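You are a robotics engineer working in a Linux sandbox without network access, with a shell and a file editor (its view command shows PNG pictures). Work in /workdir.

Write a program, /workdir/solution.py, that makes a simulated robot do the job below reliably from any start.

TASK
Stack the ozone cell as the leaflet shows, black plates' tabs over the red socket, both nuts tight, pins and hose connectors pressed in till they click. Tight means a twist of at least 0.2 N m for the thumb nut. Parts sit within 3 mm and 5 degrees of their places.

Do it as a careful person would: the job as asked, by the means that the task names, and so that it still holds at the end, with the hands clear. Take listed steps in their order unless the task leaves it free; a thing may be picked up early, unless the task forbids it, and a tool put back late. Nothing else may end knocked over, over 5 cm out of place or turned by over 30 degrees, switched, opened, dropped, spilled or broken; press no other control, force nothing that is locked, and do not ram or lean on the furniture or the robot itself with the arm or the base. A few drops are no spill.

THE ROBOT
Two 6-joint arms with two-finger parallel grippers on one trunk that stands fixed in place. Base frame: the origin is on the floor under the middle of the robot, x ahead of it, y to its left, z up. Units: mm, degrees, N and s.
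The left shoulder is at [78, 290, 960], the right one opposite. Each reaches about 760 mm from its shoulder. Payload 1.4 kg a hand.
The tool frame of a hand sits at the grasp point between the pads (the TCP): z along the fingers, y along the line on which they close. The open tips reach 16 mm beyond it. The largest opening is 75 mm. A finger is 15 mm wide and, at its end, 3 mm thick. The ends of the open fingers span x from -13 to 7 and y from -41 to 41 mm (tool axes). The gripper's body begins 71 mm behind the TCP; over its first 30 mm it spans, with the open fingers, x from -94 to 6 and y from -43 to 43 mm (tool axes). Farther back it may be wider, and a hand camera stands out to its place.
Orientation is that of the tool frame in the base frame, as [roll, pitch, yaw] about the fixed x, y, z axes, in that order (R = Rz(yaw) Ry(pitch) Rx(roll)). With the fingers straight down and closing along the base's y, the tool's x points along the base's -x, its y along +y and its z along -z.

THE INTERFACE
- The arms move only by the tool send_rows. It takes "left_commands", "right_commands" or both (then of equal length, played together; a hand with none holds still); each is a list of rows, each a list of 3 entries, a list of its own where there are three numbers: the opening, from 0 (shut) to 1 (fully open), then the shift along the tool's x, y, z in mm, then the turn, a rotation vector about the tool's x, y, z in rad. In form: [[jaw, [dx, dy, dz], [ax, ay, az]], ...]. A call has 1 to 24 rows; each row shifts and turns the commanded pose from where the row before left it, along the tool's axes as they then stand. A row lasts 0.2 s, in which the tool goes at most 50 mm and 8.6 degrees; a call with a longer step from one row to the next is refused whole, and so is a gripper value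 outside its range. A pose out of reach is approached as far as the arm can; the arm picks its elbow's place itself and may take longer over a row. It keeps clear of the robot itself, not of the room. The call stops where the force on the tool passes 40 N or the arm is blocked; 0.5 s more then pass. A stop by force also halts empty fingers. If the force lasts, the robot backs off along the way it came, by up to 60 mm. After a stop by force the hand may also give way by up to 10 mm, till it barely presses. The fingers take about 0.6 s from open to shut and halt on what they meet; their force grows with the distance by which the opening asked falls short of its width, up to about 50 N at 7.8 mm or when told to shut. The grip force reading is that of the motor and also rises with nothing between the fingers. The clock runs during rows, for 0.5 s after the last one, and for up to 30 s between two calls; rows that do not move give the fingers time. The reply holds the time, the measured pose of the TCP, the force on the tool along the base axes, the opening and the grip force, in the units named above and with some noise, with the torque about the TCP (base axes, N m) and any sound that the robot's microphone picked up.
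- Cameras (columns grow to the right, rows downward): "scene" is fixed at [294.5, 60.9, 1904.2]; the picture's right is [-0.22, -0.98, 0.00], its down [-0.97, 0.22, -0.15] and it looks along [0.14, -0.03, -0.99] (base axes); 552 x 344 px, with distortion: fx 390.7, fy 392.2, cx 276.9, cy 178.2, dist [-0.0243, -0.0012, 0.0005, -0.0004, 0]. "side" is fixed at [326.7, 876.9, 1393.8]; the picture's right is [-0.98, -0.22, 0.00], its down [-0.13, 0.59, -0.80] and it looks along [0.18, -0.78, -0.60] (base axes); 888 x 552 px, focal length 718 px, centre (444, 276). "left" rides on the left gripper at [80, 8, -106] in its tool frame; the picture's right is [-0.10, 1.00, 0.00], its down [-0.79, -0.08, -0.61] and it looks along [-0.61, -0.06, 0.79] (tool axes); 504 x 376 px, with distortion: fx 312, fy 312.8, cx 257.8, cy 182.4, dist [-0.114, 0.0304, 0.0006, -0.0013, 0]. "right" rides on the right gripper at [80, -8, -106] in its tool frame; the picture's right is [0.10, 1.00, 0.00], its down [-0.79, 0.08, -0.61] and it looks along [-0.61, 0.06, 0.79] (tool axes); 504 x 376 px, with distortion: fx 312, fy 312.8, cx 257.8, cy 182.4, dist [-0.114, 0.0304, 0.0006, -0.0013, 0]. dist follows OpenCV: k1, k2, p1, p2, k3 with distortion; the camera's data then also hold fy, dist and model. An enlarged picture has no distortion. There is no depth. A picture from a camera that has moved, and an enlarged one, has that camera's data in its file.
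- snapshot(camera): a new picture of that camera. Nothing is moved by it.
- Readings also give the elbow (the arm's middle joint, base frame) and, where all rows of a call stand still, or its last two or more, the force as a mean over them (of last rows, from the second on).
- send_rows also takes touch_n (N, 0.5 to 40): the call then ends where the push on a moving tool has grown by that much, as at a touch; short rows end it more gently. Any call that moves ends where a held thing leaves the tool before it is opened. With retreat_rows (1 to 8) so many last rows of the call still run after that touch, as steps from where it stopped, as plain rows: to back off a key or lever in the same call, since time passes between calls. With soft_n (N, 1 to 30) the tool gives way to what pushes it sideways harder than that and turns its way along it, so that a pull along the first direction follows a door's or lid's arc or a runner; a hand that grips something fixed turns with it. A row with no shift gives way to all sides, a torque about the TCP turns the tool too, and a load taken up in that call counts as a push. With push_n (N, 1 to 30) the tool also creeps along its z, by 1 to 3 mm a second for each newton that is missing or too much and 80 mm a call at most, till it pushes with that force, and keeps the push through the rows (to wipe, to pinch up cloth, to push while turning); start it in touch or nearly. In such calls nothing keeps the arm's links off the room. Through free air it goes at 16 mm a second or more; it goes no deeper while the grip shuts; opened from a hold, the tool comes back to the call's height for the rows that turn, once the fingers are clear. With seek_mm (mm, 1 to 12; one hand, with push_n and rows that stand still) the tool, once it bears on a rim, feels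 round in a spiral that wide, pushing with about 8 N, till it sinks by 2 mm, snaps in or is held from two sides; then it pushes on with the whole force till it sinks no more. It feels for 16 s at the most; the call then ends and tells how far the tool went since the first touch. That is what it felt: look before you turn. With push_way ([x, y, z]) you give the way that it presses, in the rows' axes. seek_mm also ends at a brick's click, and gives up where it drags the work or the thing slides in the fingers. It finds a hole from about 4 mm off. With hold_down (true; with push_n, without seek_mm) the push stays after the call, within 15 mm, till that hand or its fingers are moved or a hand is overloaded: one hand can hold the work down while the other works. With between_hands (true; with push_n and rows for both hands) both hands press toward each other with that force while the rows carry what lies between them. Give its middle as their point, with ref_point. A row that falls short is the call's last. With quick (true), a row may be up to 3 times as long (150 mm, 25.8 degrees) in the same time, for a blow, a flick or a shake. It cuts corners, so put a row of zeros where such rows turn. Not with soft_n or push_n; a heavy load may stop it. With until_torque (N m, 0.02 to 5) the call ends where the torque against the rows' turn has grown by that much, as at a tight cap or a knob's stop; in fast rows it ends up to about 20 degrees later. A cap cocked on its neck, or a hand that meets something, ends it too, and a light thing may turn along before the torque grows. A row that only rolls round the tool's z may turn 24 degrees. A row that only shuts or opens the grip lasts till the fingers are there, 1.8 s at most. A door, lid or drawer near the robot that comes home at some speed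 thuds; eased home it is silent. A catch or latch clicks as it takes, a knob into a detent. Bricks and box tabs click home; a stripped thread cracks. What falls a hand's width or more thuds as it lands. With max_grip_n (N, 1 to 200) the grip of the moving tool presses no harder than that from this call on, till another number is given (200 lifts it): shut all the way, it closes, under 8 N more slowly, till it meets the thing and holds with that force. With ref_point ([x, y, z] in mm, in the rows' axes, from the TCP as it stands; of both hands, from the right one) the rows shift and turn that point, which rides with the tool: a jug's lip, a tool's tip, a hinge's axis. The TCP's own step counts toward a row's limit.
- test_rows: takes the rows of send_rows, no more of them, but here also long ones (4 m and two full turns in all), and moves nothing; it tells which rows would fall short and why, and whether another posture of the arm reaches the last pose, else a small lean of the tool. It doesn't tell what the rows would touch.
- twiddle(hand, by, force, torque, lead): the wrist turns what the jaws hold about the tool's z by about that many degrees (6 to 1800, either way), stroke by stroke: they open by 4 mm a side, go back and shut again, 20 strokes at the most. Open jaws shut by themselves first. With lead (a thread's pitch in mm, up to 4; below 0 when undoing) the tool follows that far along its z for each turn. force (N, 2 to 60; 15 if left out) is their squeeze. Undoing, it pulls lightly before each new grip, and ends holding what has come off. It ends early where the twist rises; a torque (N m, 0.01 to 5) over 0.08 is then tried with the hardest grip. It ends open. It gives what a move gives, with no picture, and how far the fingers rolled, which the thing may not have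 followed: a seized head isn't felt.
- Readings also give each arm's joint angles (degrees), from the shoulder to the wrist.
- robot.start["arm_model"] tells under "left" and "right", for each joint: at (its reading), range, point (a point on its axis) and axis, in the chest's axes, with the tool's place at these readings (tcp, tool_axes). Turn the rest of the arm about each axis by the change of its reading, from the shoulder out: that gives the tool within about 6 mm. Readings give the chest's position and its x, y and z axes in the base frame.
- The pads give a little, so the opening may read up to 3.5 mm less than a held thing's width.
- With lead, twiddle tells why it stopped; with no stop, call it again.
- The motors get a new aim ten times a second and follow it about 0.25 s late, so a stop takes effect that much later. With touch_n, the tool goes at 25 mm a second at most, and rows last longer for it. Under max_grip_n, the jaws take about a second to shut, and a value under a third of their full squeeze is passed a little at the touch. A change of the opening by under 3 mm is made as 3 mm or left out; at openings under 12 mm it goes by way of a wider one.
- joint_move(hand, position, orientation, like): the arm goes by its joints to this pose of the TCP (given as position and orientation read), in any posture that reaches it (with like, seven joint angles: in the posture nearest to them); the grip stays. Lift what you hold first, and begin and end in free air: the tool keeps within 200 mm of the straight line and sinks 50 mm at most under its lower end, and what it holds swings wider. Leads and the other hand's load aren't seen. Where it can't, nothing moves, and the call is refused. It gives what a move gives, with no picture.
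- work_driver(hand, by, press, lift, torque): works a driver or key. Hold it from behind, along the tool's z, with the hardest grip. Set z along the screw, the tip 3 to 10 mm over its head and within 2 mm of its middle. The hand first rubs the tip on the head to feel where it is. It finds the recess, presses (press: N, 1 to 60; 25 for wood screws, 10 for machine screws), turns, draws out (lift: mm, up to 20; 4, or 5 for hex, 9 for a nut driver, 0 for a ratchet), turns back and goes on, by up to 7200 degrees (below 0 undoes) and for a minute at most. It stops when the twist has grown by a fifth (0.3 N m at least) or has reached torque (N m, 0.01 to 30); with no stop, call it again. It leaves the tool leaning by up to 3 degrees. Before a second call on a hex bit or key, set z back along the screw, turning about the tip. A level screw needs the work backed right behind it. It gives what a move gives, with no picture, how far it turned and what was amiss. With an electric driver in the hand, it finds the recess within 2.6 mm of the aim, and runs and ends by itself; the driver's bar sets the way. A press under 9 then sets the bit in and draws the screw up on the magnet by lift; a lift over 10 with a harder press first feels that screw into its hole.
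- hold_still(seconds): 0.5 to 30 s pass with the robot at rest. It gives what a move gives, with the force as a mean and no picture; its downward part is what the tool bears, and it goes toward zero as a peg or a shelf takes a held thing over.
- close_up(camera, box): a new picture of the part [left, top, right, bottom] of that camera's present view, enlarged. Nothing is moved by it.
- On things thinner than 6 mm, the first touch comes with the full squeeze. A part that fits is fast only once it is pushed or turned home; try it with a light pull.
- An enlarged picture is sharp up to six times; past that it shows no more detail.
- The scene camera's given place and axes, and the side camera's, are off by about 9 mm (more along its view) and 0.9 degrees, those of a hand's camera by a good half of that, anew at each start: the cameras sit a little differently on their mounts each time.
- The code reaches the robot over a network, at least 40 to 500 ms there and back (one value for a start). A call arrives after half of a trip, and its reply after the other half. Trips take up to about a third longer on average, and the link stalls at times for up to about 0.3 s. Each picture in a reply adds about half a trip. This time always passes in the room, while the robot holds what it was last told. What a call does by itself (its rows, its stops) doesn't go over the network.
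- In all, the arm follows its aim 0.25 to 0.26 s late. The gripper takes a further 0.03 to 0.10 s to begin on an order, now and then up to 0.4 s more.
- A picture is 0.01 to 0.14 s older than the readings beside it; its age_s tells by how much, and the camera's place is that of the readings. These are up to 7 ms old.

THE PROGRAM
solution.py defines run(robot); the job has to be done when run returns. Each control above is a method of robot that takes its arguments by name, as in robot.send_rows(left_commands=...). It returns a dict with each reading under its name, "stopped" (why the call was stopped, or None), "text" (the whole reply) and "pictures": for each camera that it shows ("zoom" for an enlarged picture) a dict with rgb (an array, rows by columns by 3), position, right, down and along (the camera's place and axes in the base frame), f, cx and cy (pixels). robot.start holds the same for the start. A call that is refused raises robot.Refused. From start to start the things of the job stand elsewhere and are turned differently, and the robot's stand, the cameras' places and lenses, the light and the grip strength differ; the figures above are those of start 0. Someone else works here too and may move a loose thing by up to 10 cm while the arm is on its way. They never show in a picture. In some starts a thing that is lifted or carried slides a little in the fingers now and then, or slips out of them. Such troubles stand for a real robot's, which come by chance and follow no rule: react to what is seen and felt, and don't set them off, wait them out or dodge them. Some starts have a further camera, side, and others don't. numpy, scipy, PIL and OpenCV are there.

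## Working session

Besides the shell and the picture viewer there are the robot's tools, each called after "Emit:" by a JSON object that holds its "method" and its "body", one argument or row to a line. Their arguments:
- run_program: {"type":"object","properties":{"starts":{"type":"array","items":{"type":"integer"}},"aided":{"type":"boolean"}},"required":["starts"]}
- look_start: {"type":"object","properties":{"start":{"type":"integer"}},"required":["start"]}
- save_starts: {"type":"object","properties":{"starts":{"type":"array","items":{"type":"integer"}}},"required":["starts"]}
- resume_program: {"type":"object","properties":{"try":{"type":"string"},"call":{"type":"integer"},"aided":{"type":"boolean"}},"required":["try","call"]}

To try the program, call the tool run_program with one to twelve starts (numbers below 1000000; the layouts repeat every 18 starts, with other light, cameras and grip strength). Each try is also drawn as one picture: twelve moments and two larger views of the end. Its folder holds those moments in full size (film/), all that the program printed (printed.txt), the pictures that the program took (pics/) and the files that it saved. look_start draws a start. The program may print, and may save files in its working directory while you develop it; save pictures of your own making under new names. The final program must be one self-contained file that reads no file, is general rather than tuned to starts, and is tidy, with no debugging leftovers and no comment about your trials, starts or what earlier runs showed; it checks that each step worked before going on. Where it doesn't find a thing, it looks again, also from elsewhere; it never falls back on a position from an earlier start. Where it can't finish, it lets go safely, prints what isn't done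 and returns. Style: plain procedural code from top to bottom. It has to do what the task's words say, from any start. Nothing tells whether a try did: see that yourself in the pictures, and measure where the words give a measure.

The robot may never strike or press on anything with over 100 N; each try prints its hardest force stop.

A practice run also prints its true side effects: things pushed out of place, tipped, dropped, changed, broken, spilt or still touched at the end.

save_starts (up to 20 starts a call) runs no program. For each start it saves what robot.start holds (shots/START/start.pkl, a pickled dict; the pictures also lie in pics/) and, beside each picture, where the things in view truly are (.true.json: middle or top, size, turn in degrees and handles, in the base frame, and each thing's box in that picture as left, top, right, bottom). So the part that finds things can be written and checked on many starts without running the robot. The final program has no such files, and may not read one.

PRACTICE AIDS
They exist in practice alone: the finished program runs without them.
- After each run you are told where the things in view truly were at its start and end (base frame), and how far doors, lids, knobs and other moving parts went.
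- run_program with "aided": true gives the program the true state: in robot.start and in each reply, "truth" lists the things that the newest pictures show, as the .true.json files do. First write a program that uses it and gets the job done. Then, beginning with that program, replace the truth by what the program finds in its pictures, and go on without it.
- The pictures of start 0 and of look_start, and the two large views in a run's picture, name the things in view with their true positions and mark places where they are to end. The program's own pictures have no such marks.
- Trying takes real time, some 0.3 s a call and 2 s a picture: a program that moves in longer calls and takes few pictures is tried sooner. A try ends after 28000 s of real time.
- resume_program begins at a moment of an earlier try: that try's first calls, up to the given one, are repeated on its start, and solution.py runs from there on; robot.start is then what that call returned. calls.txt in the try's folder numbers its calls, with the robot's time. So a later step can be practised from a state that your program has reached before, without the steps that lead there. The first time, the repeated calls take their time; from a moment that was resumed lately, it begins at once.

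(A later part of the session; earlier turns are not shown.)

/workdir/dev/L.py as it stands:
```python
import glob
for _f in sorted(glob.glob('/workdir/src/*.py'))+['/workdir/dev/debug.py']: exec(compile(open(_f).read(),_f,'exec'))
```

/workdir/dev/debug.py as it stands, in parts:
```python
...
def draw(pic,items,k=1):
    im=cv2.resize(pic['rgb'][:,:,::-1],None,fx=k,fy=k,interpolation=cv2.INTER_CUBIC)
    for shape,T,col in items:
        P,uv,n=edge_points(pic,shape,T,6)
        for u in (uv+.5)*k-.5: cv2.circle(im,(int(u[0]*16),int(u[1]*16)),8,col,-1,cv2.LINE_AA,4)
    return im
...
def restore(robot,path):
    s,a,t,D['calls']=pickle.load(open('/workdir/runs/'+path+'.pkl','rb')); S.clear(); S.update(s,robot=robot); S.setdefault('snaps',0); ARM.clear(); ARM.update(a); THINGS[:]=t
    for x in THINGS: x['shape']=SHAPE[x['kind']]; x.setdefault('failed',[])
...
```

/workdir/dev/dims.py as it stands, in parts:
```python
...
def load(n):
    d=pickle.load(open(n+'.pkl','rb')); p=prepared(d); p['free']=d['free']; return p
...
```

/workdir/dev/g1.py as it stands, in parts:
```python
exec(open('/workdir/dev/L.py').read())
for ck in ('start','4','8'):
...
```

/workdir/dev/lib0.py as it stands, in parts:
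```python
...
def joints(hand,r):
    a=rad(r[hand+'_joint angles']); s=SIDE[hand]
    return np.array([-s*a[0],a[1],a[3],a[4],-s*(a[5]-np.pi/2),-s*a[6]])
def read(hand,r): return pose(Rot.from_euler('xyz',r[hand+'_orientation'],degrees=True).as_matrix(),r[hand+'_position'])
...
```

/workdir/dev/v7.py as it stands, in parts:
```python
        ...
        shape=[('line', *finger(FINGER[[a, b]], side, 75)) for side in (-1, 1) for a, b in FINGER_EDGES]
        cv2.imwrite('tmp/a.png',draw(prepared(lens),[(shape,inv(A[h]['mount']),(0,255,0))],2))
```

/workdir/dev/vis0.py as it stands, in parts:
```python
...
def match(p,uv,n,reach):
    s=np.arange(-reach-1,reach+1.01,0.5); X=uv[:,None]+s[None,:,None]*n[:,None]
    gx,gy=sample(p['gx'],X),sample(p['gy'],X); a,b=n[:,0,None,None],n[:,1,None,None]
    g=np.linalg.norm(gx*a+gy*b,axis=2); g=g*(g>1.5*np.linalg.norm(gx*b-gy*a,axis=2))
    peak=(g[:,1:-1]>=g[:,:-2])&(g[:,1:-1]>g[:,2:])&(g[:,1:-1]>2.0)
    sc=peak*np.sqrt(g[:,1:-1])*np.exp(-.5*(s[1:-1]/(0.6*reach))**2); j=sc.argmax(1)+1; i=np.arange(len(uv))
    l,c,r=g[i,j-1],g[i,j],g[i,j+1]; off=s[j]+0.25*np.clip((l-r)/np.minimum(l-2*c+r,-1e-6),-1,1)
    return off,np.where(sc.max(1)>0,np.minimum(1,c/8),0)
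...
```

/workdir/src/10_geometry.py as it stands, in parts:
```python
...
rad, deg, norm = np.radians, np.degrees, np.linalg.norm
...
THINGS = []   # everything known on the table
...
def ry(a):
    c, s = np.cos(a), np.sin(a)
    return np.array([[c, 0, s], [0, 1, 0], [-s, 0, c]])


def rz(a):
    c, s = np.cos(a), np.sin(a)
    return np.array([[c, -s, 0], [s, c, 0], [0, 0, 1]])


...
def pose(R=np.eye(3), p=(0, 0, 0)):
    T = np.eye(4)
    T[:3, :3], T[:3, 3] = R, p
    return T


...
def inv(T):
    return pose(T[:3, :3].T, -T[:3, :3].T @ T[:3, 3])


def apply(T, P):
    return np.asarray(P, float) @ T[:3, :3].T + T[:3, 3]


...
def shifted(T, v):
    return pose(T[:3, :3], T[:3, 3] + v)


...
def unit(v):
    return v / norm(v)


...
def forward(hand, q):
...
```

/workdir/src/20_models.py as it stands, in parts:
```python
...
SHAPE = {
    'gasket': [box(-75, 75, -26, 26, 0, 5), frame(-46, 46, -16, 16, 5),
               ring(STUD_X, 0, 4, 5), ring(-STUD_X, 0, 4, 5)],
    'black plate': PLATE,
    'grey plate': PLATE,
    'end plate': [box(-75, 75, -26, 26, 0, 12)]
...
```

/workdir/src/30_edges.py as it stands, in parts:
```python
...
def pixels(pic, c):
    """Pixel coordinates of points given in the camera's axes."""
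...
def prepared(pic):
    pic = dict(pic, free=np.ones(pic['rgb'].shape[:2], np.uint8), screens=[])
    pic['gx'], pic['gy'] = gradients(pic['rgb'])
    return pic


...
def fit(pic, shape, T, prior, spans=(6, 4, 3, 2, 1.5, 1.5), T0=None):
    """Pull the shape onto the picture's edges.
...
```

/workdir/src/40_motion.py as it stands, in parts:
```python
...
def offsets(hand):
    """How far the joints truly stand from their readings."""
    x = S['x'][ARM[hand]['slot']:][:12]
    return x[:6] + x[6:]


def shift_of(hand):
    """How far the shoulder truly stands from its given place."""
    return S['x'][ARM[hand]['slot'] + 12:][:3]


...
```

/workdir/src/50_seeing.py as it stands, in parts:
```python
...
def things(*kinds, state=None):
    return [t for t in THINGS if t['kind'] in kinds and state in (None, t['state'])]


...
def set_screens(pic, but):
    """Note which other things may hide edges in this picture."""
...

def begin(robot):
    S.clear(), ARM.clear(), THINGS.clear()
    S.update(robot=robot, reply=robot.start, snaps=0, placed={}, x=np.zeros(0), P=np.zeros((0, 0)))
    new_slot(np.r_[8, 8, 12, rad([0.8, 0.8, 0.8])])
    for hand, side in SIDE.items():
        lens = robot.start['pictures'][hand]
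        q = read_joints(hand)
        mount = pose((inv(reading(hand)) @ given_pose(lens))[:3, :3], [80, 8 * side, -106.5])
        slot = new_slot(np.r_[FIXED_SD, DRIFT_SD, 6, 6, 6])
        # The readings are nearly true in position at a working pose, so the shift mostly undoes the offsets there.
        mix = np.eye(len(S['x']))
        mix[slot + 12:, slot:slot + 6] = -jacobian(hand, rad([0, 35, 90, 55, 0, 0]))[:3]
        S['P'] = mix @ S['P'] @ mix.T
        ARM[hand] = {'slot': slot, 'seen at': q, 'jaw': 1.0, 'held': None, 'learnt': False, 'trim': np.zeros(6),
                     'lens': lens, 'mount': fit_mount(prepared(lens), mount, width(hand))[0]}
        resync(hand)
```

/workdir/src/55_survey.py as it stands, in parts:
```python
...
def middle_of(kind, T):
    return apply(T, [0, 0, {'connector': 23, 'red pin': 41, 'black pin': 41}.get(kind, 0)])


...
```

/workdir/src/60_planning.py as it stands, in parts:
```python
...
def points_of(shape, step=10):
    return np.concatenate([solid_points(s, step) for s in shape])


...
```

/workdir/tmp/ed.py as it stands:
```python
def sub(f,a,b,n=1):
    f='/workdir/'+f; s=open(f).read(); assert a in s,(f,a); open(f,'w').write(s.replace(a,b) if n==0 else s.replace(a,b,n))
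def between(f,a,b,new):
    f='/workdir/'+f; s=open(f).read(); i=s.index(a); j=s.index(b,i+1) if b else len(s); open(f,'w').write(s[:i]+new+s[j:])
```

```bash
cd /workdir && sed -n '/^def blobs/,/^def end_for_end/p' src/55_survey.py | head -150; grep -n "^def " src/55_survey.py
```

```text
def blobs(mask, narrowest):
    """Middle, turn, length and breadth (mm) of each patch that is at least so narrow."""
    disc = cv2.getStructuringElement(cv2.MORPH_ELLIPSE, (int(narrowest / CELL) | 1,) * 2)
    mask = cv2.morphologyEx(mask.astype(np.uint8), cv2.MORPH_OPEN, disc)
    found = []
    for contour in cv2.findContours(mask, cv2.RETR_EXTERNAL, cv2.CHAIN_APPROX_NONE)[0]:
        middle, (a, b), angle = cv2.minAreaRect(contour)
        found.append((middle, rad(90 - angle if a > b else -angle), (max(a, b) + 1) * CELL, (min(a, b) + 1) * CELL))
    return found


def filled(mask, gap):
    disc = cv2.getStructuringElement(cv2.MORPH_ELLIPSE, (int(gap / CELL) | 1,) * 2)
    return cv2.morphologyEx(mask.astype(np.uint8), cv2.MORPH_CLOSE, disc)


def find_large(image, taken):
    """The base, the flat parts, the racks and the pins' holder; marks where they lie."""
    red, green, blue = image.transpose(2, 0, 1)
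    wood = ((red > 1.65 * blue) & (red > 1.15 * green)).astype(np.uint8)
    found = []
    for kind, T in filter(None, (kind_of_strip(image, *strip) for strip in strips(image))):
        if all(norm((T - U)[:2, 3]) > 45 for _, U in found):
            found.append((kind, T))
            paint(taken, T, *((-122, 122, -52, 52) if kind == 'base' else (-77, 77, -28, 28)))
            paint(taken, T, 0, 111 if kind in ('black plate', 'grey plate') else 0, -14, 14)
    plain_wood = wood * (red < 1.8 * green)
    wood[cv2.dilate(taken, np.ones((3, 3))) > 0] = 0
    for i, (kind, T) in enumerate(found):
        if kind in FLAT[:3]:
            beside = np.zeros(CELLS, np.uint8)
            paint(beside, T, -60, 60, -42, 42)
            if (plain_wood * beside).sum() * CELL ** 2 > 350:
                paint(wood, T, -59, 59, -37, 37)
            else:
                found[i] = kind, pose(T[:3, :3], place_of(cells_of(T[:3, 3]), TABLE))
    wood = filled(wood, 13)
    for middle, turn, length, breadth in blobs(wood, 100):
        if 270 < length < 360 and breadth < 150:
            found.append(('rack', pose(rz(turn + np.pi / 2), place_of(middle, MAP_Z) - UP * 17)))
            paint(wood, raised(found[-1][1], 17), -68, 68, -170, 170, 0)
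    for middle, turn, length, breadth in blobs(wood, 31):
        if 150 < length < 245 and breadth < 90:
            found.append(('holder', pose(rz(turn), place_of(middle, TABLE + 25) - UP * 25)))
            paint(taken, raised(found[-1][1], 25), -102, 102, -26, 26)
        elif 100 < length < 140 and 50 < breadth < 95:
            found.append(('small rack', pose(rz(turn), place_of(middle, MAP_Z) - UP * 17)))
    return found


def floor_under(cell, large, rise):
    """Height of what a point rests on that shows in this cell and lies so high over its support."""
    tops = [TABLE]
    for kind, T in large:
        for _, low, high, _ in (s for s in SHAPE[kind] if s[0] == 'box'):
            p = apply(inv(T), place_of(cell, T[2, 3] + high[2] + rise))[:2]
            if (p > low[:2] + 1).all() and (p < high[:2] - 1).all():
                tops.append(T[2, 3] + high[2])
    return max(tops)


def laid(kind, cell, way, large, shown=99):
    """The pose of a lying pin or connector whose middle shows in this cell, as it rests on what is under it.

    Only so much of its length is shown; the rest is hidden under something.
    """
    rods = [s for s in SHAPE[kind] if s[0] == 'rod']
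    half = rods[-1][5] / 2
    along = np.arange(1, 2 * half, 2.0)
    radii = [max(s[3] for s in rods if s[4] <= d <= s[5]) for d in along]
    out = np.clip(along - half, 3 - shown / 2, shown / 2 - 3)
    lowest = np.array([r + floor_under(cell + d * way[1::-1] / CELL, large, r) for d, r in zip(out, radii)])
    slopes = np.tan(rad(np.arange(-30, 31)))
    heights = (lowest - np.outer(slopes, along - half)).max(1)
    axis = unit(way + UP * slopes[heights.argmin()])
    return pose(rz(np.arctan2(way[1], way[0])) @ ry(np.arccos(axis[2])), place_of(cell, heights.min()) - half * axis)


def shaft_of(image, cell):
    """How clearly a pin's shaft runs from a handle that shows in this cell, and the way from its tip to the handle."""
    ways = [heading(a) for a in rad(np.arange(0, 360, 3))]
    lines = np.array([[cell + (np.outer(np.arange(-66, -15, 3), way) + np.cross(UP, way) * aside)[:, 1::-1] / CELL
                       for aside in (0, -6, 6)] for way in ways])
    shade = np.log(sample(image, lines.reshape(len(ways), -1, 2)) + 0.05).reshape(*lines.shape[:3], 3)
    contrast = np.percentile(norm(shade[:, 1:] - shade[:, :1], axis=-1).min(1), 25, axis=1)
    return contrast.max(), ways[contrast.argmax()]


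def find_small(image, taken, large):
    """Connectors, pins, nuts and bushes, the likeliest first."""
    red, green, blue = cv2.GaussianBlur(image, (0, 0), 0.7).transpose(2, 0, 1)
    found = []
    bright_blue = filled(blue > 1.6 * red, 5)
    for middle, turn, length, breadth in blobs(bright_blue, 5):
        if 30 < length < 60 and 11 < breadth < 25:
            ways = [laid('connector', middle, heading(a), large, length) for a in (turn, turn + np.pi)]
            barb = [[0, y, z] for y in np.arange(-9, 9.1) for z in np.arange(34.0, 45)]
            bulk = [sample(bright_blue * 100, cells_of(apply(T, barb))[None]).mean() for T in ways]
            found.append((length / 47, 'connector', ways[int(np.argmax(bulk))]))
    for kind, mask, shade in (('red pin', red > 2.1 * green, np.log(red / green)),
                              ('black pin', (green < 0.7) & (red < 1.7 * blue), -np.log(green))):
        for H in (T for k, T in large if k == 'holder'):
            heads = apply(H, [[x, y, 77] for x in np.arange(-105, 106, 1.5) for y in np.arange(-18, 19, 1.5)])
            scores = [stands_out(shade, c, 8) * mask[int(c[1]), int(c[0])] for c in cells_of(heads)]
            found.append((max(scores), kind, pose(p=heads[np.argmax(scores)] - UP * 71)))
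        if things(kind, state='lost'):
            for middle, _, length, breadth in blobs(filled(mask, 5), 9):
                if 17 < length < 34 and 11 < breadth < 23:
                    clarity, way = shaft_of(image, np.array(middle))
                    found.append((clarity, kind, laid(kind, middle - 29 * way[1::-1] / CELL, way, large)))
    for cell in holes(np.log(image.mean(2))):
        rim, clear = round_about(image, cell, 6.2), like_mat(round_about(image, cell, 19)).mean()
        colour, hole = np.median(rim, axis=0), image[cell[1], cell[0]].mean()
        if taken[cell[1], cell[0]] or clear < 0.35 or np.log(rim / colour).std(0).max() > 0.3:
            continue
        if colour[1] > 1.35 * colour[2] and colour[0] < 1.8 * colour[1]:
            top = place_of(cell, floor_under(cell, large, 16) + 16)
            found.append((stands_out(np.log(green / blue), cell, 13), 'nut', pose(p=top - UP * 16)))
        elif 1.04 < colour[0] / colour[2] < 1.6 and hole < 0.7 * colour.mean():
            top = place_of(cell, floor_under(cell, large, 10) + 10)
            found.append((stands_out(np.log(red / blue / green), cell, 9), 'bush', pose(p=top - UP * 10)))
    return [(kind, T) for score, kind, T in sorted(found, key=lambda f: -f[0]) if score > 0.15]


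def outline_on(B, mask):
    """The outline of the largest patch of a mask on the table, in the axes B."""
    corners = cv2.convexHull(cv2.findNonZero(largest_hull(mask, 1).astype(np.uint8)))[:, 0]
    return apply(inv(B), [place_of(cell, TABLE) for cell in corners])


def easel_outline(image, taken, B):
    """Outline of the leaflet's easel in the base's axes: what is large, no mat and behind the base."""
    behind = np.zeros(CELLS, np.uint8)
    paint(behind, B, -500, 500, -700, -150)
    mask = cv2.morphologyEx(filled(~like_mat(image), 12) * behind * (taken == 0), cv2.MORPH_OPEN, np.ones((31, 31)))
    if not mask.any():
        return np.array([[-250, -200, 0], [250, -200, 0], [250, -500, 0], [-250, -500, 0]])
    return outline_on(B, mask)


def end_for_end(T):
10:def level_grid(z, every=1):
15:def largest_hull(mask, narrowest):
22:def overhead_tiles():
41:def inset(pic, P):
47:def like_mat(colour):
51:def table_map(tiles):
66:def cells_of(P):
73:def place_of(cell, z):
78:def colour_at(image, T, points):
82:def paint(mask, T, x0, x1, y0, y1, value=1):
87:def strips(image):
115:def kind_of_strip(image, cell, turn):
138:def round_about(image, cell, radius):
142:def stands_out(shade, cell, radius):
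147:def holes(shade):
155:def blobs(mask, narrowest):
166:def filled(mask, gap):
171:def find_large(image, taken):
205:def floor_under(cell, large, rise):
216:def laid(kind, cell, way, large, shown=99):
233:def shaft_of(image, cell):
243:def find_small(image, taken, large):
279:def outline_on(B, mask):
285:def easel_outline(image, taken, B):
295:def end_for_end(T):
299:def middle_of(kind, T):
303:def refined(tiles, kind, T):
314:def over_cell(p, bases):
318:def survey(swing=110):
```

```bash
cd /workdir && python3 - <<'P'
exec(open('dev/L.py').read())
restore(None,'042_start67/ck_16')
print(deg(offsets('left')),shift_of('left'))
for n in (1004,1031):
    d=pickle.load(open(f'runs/042_start67/p{n}.pkl','rb')); print(n,deg(d['q']),forward('left',d['q'])[:3,3],d['C'][:3,3],d['C'][:3,2]*100,d['f'],d.get('age_s'))
    print([k for k in d])
J=pickle.load(open('runs/042_start67/joints.pkl','rb'))
for n,h,q,trim,way,push,r,F,M,w,held in J:
    if 996<=n<=1006 or 1024<=n<=1032: print(n,h[0],'q',deg(q).round(0),'lag',deg(q-r),F,M)
P
sed -n '996,1005p' runs/042_start67/calls.txt; awk '$1>=975 && $1<=1004' runs/042_start67/log.txt | cut -c1-150
```

```text
[ 0.8  0.1 -0.3 -3.7  3.4  8.1] [-13.4   5.    2. ]
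1004 [-59.7  65.2  55.6  23.3  19.2  15.8] [ 327.3 -243.5  781.3] [ 333.  -114.   819.1] [ -8.7 -98.8 -13. ] 497.8 0.109
['position', 'right', 'down', 'along', 'f', 'cx', 'cy', 'age_s', 'rgb', 'free', 'hand', 'q', 'no', 'C', 'things', 'mount']
1031 [-59.8  64.6  57.   22.4  18.5  15. ] [ 327.1 -241.5  780.1] [ 330.5 -112.   818.3] [ -7.  -98.9 -13.3] 512.0 0.113
['position', 'right', 'down', 'along', 'f', 'cx', 'cy', 'age_s', 'rgb', 'free', 'hand', 'q', 'no', 'C', 'things', 'mount']
997 r q [-75.  -5. 105.  80.   0.   0.] lag [-10.5  -1.7   0.6   2.7   2.1   4. ] [-0.1, 1.1, -1.9] [0.04, -0.04, 0.03]
998 r q [-75.  -5. 105.  80.   0.   0.] lag [-4.8  0.4  2.9 -1.4 -0.8 -4. ] [-0.2, 0.0, -1.0] [-0.01, 0.0, 0.04]
999 l q [110.  -5. 105.  80.   0.   0.] lag [ 2.  -0.5  0.6  0.3  0.6  1.7] [0.7, -1.3, -1.4] [0.02, 0.0, 0.0]
1001 l q [-59.  66.  52.  25.  19.  16.] lag [-64.5  26.  -19.8 -21.1   7.1   5.1] [-0.9, 1.1, 0.5] [0.01, 0.04, 0.0]
1002 l q [-59.  66.  52.  25.  19.  16.] lag [ 0.3  0.8 -3.2  1.8 -0.6 -0.2] [-0.4, 2.4, 0.2] [0.02, 0.0, 0.04]
1005 l q [-59.  62.  46.  35.  19.  16.] lag [ 0.2  1.6 -5.   2.5 -0.8 -0.5] [0.1, 0.0, -0.9] [-0.01, -0.02, 0.02]
1024 r q [-75.  -5. 105.  80.   0.   0.] lag [-4.5 -1.1  4.  -2.  -1.6 -3.2] [-0.8, 0.8, -0.8] [0.01, 0.01, -0.01]
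1025 l q [135.  -5. 105.  80.   0.   0.] lag [ 2.3 -0.3  1.   0.   0.4  1.9] [-0.3, 0.8, 0.3] [-0.01, -0.03, -0.04]
1027 l q [-59.  67.  52.  25.  18.  15.] lag [-87.   31.3 -21.8 -27.2   8.2   5.8] [0.7, 0.9, -0.6] [0.03, 0.07, 0.03]
1028 l q [-59.  67.  52.  25.  18.  15.] lag [-3.2  5.6 -6.5 -0.7  0.1  0.2] [-2.1, 3.3, 1.1] [0.04, -0.04, -0.02]
1029 l q [-59.  67.  52.  25.  18.  15.] lag [ 0.3  1.9 -5.4  2.7 -0.5 -0.1] [-1.4, 2.6, 0.8] [-0.02, 0.0, 0.03]
1032 l q [-59.  63.  45.  36.  18.  15.] lag [ 0.1  1.5 -4.9  2.4 -0.8 -0.2] [0.5, 0.4, -1.3] [0.0, -0.04, 0.0]
996 2407.5 s test_rows
997 2413.0 s send_rows
998 2414.7 s send_rows
999 2416.1 s send_rows
1000 2416.3 s test_rows
1001 2421.8 s send_rows
1002 2426.9 s send_rows
1003 2427.1 s snapshot
1004 2427.3 s close_up
1005 2430.8 s send_rows
975 look connector (0.78 291 2.95) [565.8 -79.9 748.2] <p975>
981 down -2.14 [2.4 0.9 -2.1] (-2.70 -1.80 0.50)
988 base () (0.78 291 2.95) [0.3 -0.4 0.4 1. 2.6 -1.1] <p988>
989 held connector (0.65 0.66) 409 [1.5 0.4 -1.3 -0.9 1.5 -0.3] 8.50
989 near <p989>
995 move 17 connector [333.5 -285.2 748. ] l[w16 45/0>-45/0 d0]
1004 look connector (0.32 242 5.41) [333.5 -285.2 748. ] <p1004>
1004 TROUBLE the connector is not where it was
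```

```bash
cd /workdir && python3 - <<'P'
import sys; sys.path.insert(0,'tmp')
from ed import *
sub('src/50_seeing.py','''def begin(robot):''','''def blue_patch(pic, thing):
    """The pixels of the blue patch that is likeliest to be this connector."""
    red, _, blue = cv2.GaussianBlur(pic['rgb'].astype(np.float32) + 10, (0, 0), 1.5).transpose(2, 0, 1)
    tint, back = np.log(blue / red), inv(camera_of(pic)[0])
    mask = (tint > np.percentile(tint, 99.5) * 0.6 + 0.15).astype(np.uint8)
    for other in things('connector'):
        c = apply(back @ other['T'], points_of(other['shape']))
        if other is not thing and other['state'] != 'lost' and c[:, 2].min() > 50:
            cv2.fillConvexPoly(mask, cv2.convexHull(pixels(pic, c).round().astype(np.int32)), 0)
    mask = cv2.morphologyEx(cv2.morphologyEx(mask, cv2.MORPH_OPEN, np.ones((5, 5))), cv2.MORPH_CLOSE, np.ones((11, 11)))
    _, labels, stats, middles = cv2.connectedComponentsWithStats(mask)
    off = norm(middles - pixels(pic, apply(back, middle_of('connector', thing['T']))), axis=1)
    return np.argwhere(labels == np.argmax(np.r_[0, (stats[:, 4] / (1 + (off / 80) ** 2))[1:]]))[:, ::-1]


def connector_pose(pic, thing):
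    """How a connector lies, at whatever slant: its shape is fitted to its blue patch from several starts."""
    patch, C = blue_patch(pic, thing), camera_of(pic)[0]
    sight = C[:3, :3] @ unit(np.r_[(patch.mean(0) - [pic['cx'], pic['cy']]) / pic['f'], 1])
    along = C[:3, :2] @ np.linalg.eigh(np.cov(patch.T))[1][:, 1]
    along = unit(along - sight * (along @ sight))
    middle = C[:3, 3] + sight * norm(middle_of('connector', thing['T']) - C[:3, 3])
    set_screens(pic, thing)
    fits = []
    for a in rad([-55, -30, 0, 30, 55, 125, 150, 180, 210, 235]):
        axis = along * np.cos(a) + sight * np.sin(a)
        T = inv(C) @ pose(rz(np.arctan2(axis[1], axis[0])) @ ry(np.arccos(axis[2])), middle - 24 * axis)
        fits.append(fit(pic, thing['shape'], T, [12, 12, 12, 0.35, 0.35, 0.01], spans=(12, 9, 6, 4, 3, 2, 1.5, 1.5)))
    return C @ max(fits, key=lambda f: f[1] * np.sqrt(f[2]))[0]


def begin(robot):''')
P
cat > dev/c1.py <<'P'
exec(open('/workdir/dev/L.py').read())
import re,sys,os
rng=np.random.default_rng(0); tiles=[]
cases=[]
for f in sorted(glob.glob('runs/04[02]_start*/log.txt')):
    seen=set()
    for l in open(f):
        m=re.match(r'(\d+) inspect connector \((.*?)\) \[(.*?)\].*<(p\d+)>',l)
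        if m:
            key=tuple((np.array(m.group(3).split(),float)/15).round())
            if key not in seen: seen.add(key); cases.append((os.path.dirname(f),m.group(4),max(map(float,m.group(2).split()))))
cases+=[('runs/042_start61','p1039',0),('runs/042_start66','p1170',0),('runs/042_start66','p1081',0),('runs/042_start67','p1004',0)]
for run,name,old in cases:
    d=pickle.load(open(f'{run}/{name}.pkl','rb')); C=d['C']; free=d['free']; pic=prepared(d); pic['free']=free
    camera_of=lambda p:(C,None); motion_of=lambda t:None
    THINGS[:]=[{'kind':k,'shape':SHAPE[k],'T':C@T,'state':'loose'} for k,T in d['things']]
    t=min(things('connector'),key=lambda t:norm(pixels(pic,apply(inv(C),middle_of('connector',t['T'])))-[252,188]))
    T0=t['T']; t['T']=shifted(T0,rng.normal(size=3)*[3,3,5])
    t0=time.time(); T=connector_pose(pic,t); U,share,n,H=fit(pic,t['shape'],inv(C)@T,[12,12,12,.35,.35,.01])
    dm=middle_of('connector',T)-middle_of('connector',T0); ang=deg(np.arccos(np.clip(T[:3,2]@T0[:3,2],-1,1)))
    flag=norm(dm)>4 or ang>6 or share<0.5
    if flag: print(run[5:],name,'old',old,'new %.2f'%share,dm,'%.0f'%ang,middle_of('connector',T),T[:3,2],len(blue_patch(pic,t)),'%.1fs'%(time.time()-t0))
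    if flag:
        pic['screens']=[]; im=draw(pic,[(t['shape'],inv(C)@T,(0,255,0))],1); P=blue_patch(pic,t)[::7]; im[P[:,1],P[:,0]]=(0,0,255)
        cv2.putText(im,run[5:]+name,(5,15),0,.5,(0,255,255)); tiles.append(im)
print(len(cases),len(tiles))
tiles+=[tiles[0]*0]*(-len(tiles)%4)
cv2.imwrite('tmp/a.png',np.vstack([np.hstack(tiles[i:i+4]) for i in range(0,len(tiles),4)][:4]))
P
python3 dev/c1.py
```

```text
040_start25 p977 old 0.0 new 0.26 [84.1 12.6 34.9] 147 [426.  -80.5 782.9] [ 0.6 -0.6 -0.5] 189504 0.3s
040_start31 p088 old 0.52 new 0.61 [ 1.2 -8.  13.7] 0 [572.6 -96.4 761.7] [ 1.  -0.3  0. ] 3469 0.4s
040_start33 p842 old 0.47 new 0.48 [ 0.3 -0.1 -0.5] 2 [363.2 -12.7 747.5] [-0.8 -0.7 -0. ] 3526 0.5s
042_start54 p935 old 0.68 new 0.42 [ 2.  -5.  -1.4] 2 [ 363.2 -436.3  746.6] [ 0.6 -0.8  0. ] 2198 0.4s
042_start55 p077 old 0.22 new 0.49 [-3.  -0.1  7.9] 20 [647.6 223.  755.8] [ 0.9 -0.3  0.3] 3823 0.5s
042_start55 p784 old 0.41 new 0.52 [ 1.3 -0.5  2. ] 19 [642.6 221.  755.1] [ 0.9 -0.4  0.3] 3503 0.4s
042_start55 p793 old 0.51 new 0.35 [-0.4  0.4 -0.7] 3 [670.   -9.2 747.2] [-0.5 -0.9 -0. ] 2992 0.3s
042_start58 p783 old 0.58 new 0.60 [ 1.9 -1.3 -3.7] 2 [284.4 -69.1 744.3] [-0.9  0.4 -0. ] 3390 0.4s
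042_start61 p1133 old 0.51 new 0.53 [-1.6 -1.7 -4.4] 4 [355.4  42.9 743.6] [ 0.7 -0.7 -0.1] 3769 0.5s
042_start62 p834 old 0.5 new 0.33 [-2.1  0.6  0.1] 20 [ 451.3 -365.5  748. ] [-0.9  0.4  0.3] 3282 0.4s
042_start62 p839 old 0.49 new 0.49 [-0.5  0.1 -0.2] 10 [ 546.4 -381.4  747.8] [-1.   0.2  0.2] 3217 0.4s
042_start63 p981 old 0.46 new 0.48 [-0.2 -0.8 -1.3] 4 [ 378.5 -465.3  746.6] [-0.9  0.5 -0.1] 3421 0.4s
042_start65 p863 old 0.65 new 0.64 [0.1 0.  0.1] 7 [ 494.6 -214.4  748. ] [ 1.  -0.2 -0.1] 3496 0.4s
042_start67 p105 old 0.45 new 0.56 [-3.9  1.8 13.7] 8 [579.2 -87.3 761.7] [ 1.  -0.3  0. ] 3347 0.5s
042_start68 p907 old 0.57 new 0.59 [ 0.2 -2.6 -4.2] 4 [ 362.7 -335.7  743.7] [-0.7  0.7 -0.1] 3554 0.3s
042_start61 p1039 old 0 new 0.36 [ -0.9 -13.    9.1] 9 [497.8  46.9 839.8] [-0.1  0.2  1. ] 2847 0.5s
042_start66 p1170 old 0 new 0.25 [-3.1 -2.1 -4. ] 119 [494.9  60.9 826.6] [-0.7 -0.5 -0.5] 1901 0.5s
042_start66 p1081 old 0 new 0.26 [-3.   9.7 -0.2] 14 [ 351.2 -333.2  747.7] [-0.1  1.  -0.2] 2904 0.4s
042_start67 p1004 old 0 new 0.23 [ 0.3 -3.9  8.2] 126 [ 334.1 -266.1  756.2] [-0.  -0.6 -0.8] 2157 0.3s
45 19
```

```bash
cd /workdir && wc -l src/* && cat src/40_motion.py
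```

```text
   167 src/10_geometry.py
   146 src/20_models.py
   142 src/30_edges.py
   199 src/40_motion.py
   338 src/50_seeing.py
   353 src/55_survey.py
   382 src/60_planning.py
   311 src/70_handling.py
   258 src/75_fitting.py
    82 src/77_plugs.py
   205 src/80_job.py
  2583 total
# ---------------------------------------------------------------- moving the arms

# How far friction keeps a moving joint behind its aim, how far off it can hold a resting one,
# and how stiff the joints are (N mm per rad).
FRICTION = rad([0.18, 0.75, 0.25, 0.22, 0.22, 0.24])
STICTION = rad([0.3, 0.9, 0.75, 0.5, 0.45, 0.4])
STIFFNESS = np.array([80e3, 80e3, 80e3, 10e3, 10e3, 10e3])
# Joints come to rest most evenly when they always make their last motion the same way.
LAST_WAY = np.array([1, 1, 1, -1, 1, 1])
SHOULDER = np.eye(6)[1]


def call(name, **arguments):
    S['reply'] = getattr(S['robot'], name)(**arguments)
    heard = ' '.join(line for line in S['reply']['text'].split('\n') if 'heard' in line)
    S['snaps'] += heard.count('snap') + heard.count('click') - heard.count('pop')
    return S['reply']


def reading(hand):
    reply = S['reply']
    R = Rotation.from_euler('xyz', reply[hand + '_orientation'], degrees=True).as_matrix()
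    return pose(R, reply[hand + '_position'])


def read_joints(hand):
    q = inverse(hand, reading(hand))
    if np.isnan(q).any():
        a, s = rad(S['reply'][hand + '_joint angles']), SIDE[hand]
        q = np.array([-s * a[0], a[1], a[3], a[4], -s * (a[5] - np.pi / 2), -s * a[6]])
    return q


def offsets(hand):
    """How far the joints truly stand from their readings."""
    x = S['x'][ARM[hand]['slot']:][:12]
    return x[:6] + x[6:]


def shift_of(hand):
    """How far the shoulder truly stands from its given place."""
    return S['x'][ARM[hand]['slot'] + 12:][:3]


def true_pose(hand, q):
    return shifted(forward(hand, q + offsets(hand)), shift_of(hand))


def true_joints(hand, T):
    """The readings at which the tool truly has this pose, or these poses; NaN where out of reach."""
    return inverse(hand, pose(p=-shift_of(hand)) @ T) - offsets(hand)


def tool(hand):
    """Where the tool truly is."""
    return true_pose(hand, read_joints(hand))


def aim(hand):
    """Where the tool is truly meant to be."""
    return true_pose(hand, ARM[hand]['q'])


def joints_for(hand, T):
    q = true_joints(hand, T)
    if not ((q > JOINT_LOW) & (q < JOINT_HIGH)).all():
        raise Trouble('a pose is out of reach')
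    return q


def width(hand):
    return S['reply'][hand + '_grip_width']


def resync(hand):
    ARM[hand].update(q=read_joints(hand), sent=reading(hand), way=np.zeros(6), push=np.zeros(6))


def rows_to(hand, q):
    """Rows that take the arm on to the joint aim q, making up for sag and friction."""
    arm, rows = ARM[hand], []
    arm['way'] = np.clip(arm['way'] + 4 * (q - arm['q']) / FRICTION, -1, 1)
    arm['q'] = q
    goal = forward(hand, q + arm['trim'] + arm['push'] + FRICTION * arm['way'])
    whole = twist(inv(arm['sent']) @ goal)
    for left in range(int(max(norm(whole[:3]) / 49, deg(norm(whole[3:])) / 8.4)) + 1, 0, -1):
        # The robot takes rows to 0.1 mm and 0.01 degrees; what is cut off goes into the next row.
        move = twist(inv(arm['sent']) @ goal) / left
        move = np.r_[move[:3].round(1), rad(deg(move[3:]).round(2))]
        rows.append([arm['jaw'], move[:3].tolist(), move[3:].tolist()])
        arm['sent'] = nudged(arm['sent'], move)
    return rows


def play(hand, path, pace=1.0, **options):
    """Send the arm through joint aims, in rows short enough."""
    rows = []
    for q in path:
        last = ARM[hand]['q']
        a, b = forward(hand, last), forward(hand, q)
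        n = int(max(norm((b - a)[:3, 3]) / 42, deg(np.abs(q - last).max()) / 7, deg(norm(twist(inv(a) @ b)[3:])) / 7) / pace) + 1
        for k in range(1, n + 1):
            rows += rows_to(hand, last + (q - last) * k / n)
    for i in range(0, len(rows), 24):
        send(hand, rows[i:i + 24], **options)


def send(hand, rows, **options):
    reply = call('send_rows', **{hand + '_commands': rows}, **options)
    stopped = reply['stopped'] or 'short' in reply['text'] and 'it fell short'
    if stopped:
        resync(hand)
        raise Stopped(f'the {hand} arm was stopped: {stopped}')


def passable(hand, path):
    """Whether the robot finds these joint aims clear of its own body."""
    poses = [ARM[hand]['sent']] + [forward(hand, q) for q in path]
    moves = [twist(inv(a) @ b) for a, b in zip(poses, poses[1:])]
    rows = [[ARM[hand]['jaw'], move[:3].tolist(), move[3:].tolist()] for move in moves]
    return 'short' not in S['robot'].test_rows(**{hand + '_commands': rows})['text']


def jaws(hand, opening, force=200):
    ARM[hand]['jaw'] = float(np.clip(opening / 75, 0, 1))
    send(hand, [[ARM[hand]['jaw'], [0, 0, 0], [0, 0, 0]]], max_grip_n=force)
    return width(hand)


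def line(hand, T, step=8.0):
    """Go straight to T in steps of about so many mm, slowing down at the end."""
    A = aim(hand)
    way, turn = (T - A)[:3, 3], rotvec(A[:3, :3].T @ T[:3, :3])
    n = int(max(norm(way) / step, deg(norm(turn)) / 5)) + 1
    speeds = np.r_[np.ones(n), 0.7, 0.45, 0.25, 0.1, 0]
    play(hand, [joints_for(hand, pose(A[:3, :3] @ rotm(turn * s), A[:3, 3] + way * s))
                for s in np.cumsum(speeds) / speeds.sum()])


def retrim(hand, share=1.0, most=2 * STICTION):
    """Aim further by what the joints now fall short."""
    arm = ARM[hand]
    arm['trim'] = np.clip(arm['trim'] + share * (arm['q'] - read_joints(hand)), -most, most)


def swung(hand, q, dz):
    """These joints with only the shoulder turned, so that the tool rises by about dz."""
    return q - SHOULDER * dz / reach_to(hand, forward(hand, q)[:3, 3])


def risen(hand, q, dz):
    """These joints with the tool straight higher by dz where the arm reaches that, else swung higher."""
    up = true_joints(hand, raised(true_pose(hand, q), dz))
    return up if (up > JOINT_LOW + rad([3, 3, 8, 3, 3, 3])).all() and (up < JOINT_HIGH - rad(3)).all() else swung(hand, q, dz)


def rise(hand, dz, step=8.0):
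    q, n = ARM[hand]['q'], int(dz / step) + 1
    top = risen(hand, q, dz)
    play(hand, [q + (top - q) * min(k / n, 1) for k in range(1, n + 3)])


def landing_miss(hand, T, points):
    """By how much points that ride with the tool would miss their places at T, if only the shoulder went on."""
    q, goal = read_joints(hand), apply(T, points)
    for _ in range(2):
        q = swung(hand, q, (goal - apply(true_pose(hand, q), points))[:, 2].mean())
    return (apply(true_pose(hand, q), points) - goal)[:, :2]


def hover(hand, T, height, points, tolerance, tries=6):
    """Come to rest so that the shoulder alone, going down by height, takes the tool to T."""
    q = swung(hand, joints_for(hand, T), height)
    back = q - 2 * STICTION * LAST_WAY
    for k in range(tries):
        play(hand, [back] * 3 + [q + (back - q) * (1 - s) ** 2 for s in np.arange(1, 13) / 12] + [q], pace=0.4)
        miss = norm(landing_miss(hand, T, points), axis=1).max()
        if miss < tolerance * (1 + 0.15 * k) and abs((q - read_joints(hand))[1]) < rad(0.5):
            break
        retrim(hand, 0.9 if k == 0 else 0.6)
    return miss


def sink(hand, depth, step=2.0):
    """Go down by the shoulder alone."""
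    q, n = ARM[hand]['q'], int(depth / step) + 1
    play(hand, [swung(hand, q, -depth * min(k / n, 1)) for k in range(1, n + 2)])


def bear_down(hand, q, force, point):
    """Aim the joints beyond q, so that this point of the tool presses down with about this force."""
    arm, rows = ARM[hand], []
    lever = true_pose(hand, q)[:3, :3] @ point
    start, before = arm['q'], arm['push']
    after = -force * carried(jacobian(hand, q + offsets(hand)), lever)[2] / STIFFNESS
    for share in (0.4, 0.8, 1, 1, 1):
        arm['push'] = before + share * (after - before)
        rows += rows_to(hand, start + share * (q - start))
    send(hand, rows)
```

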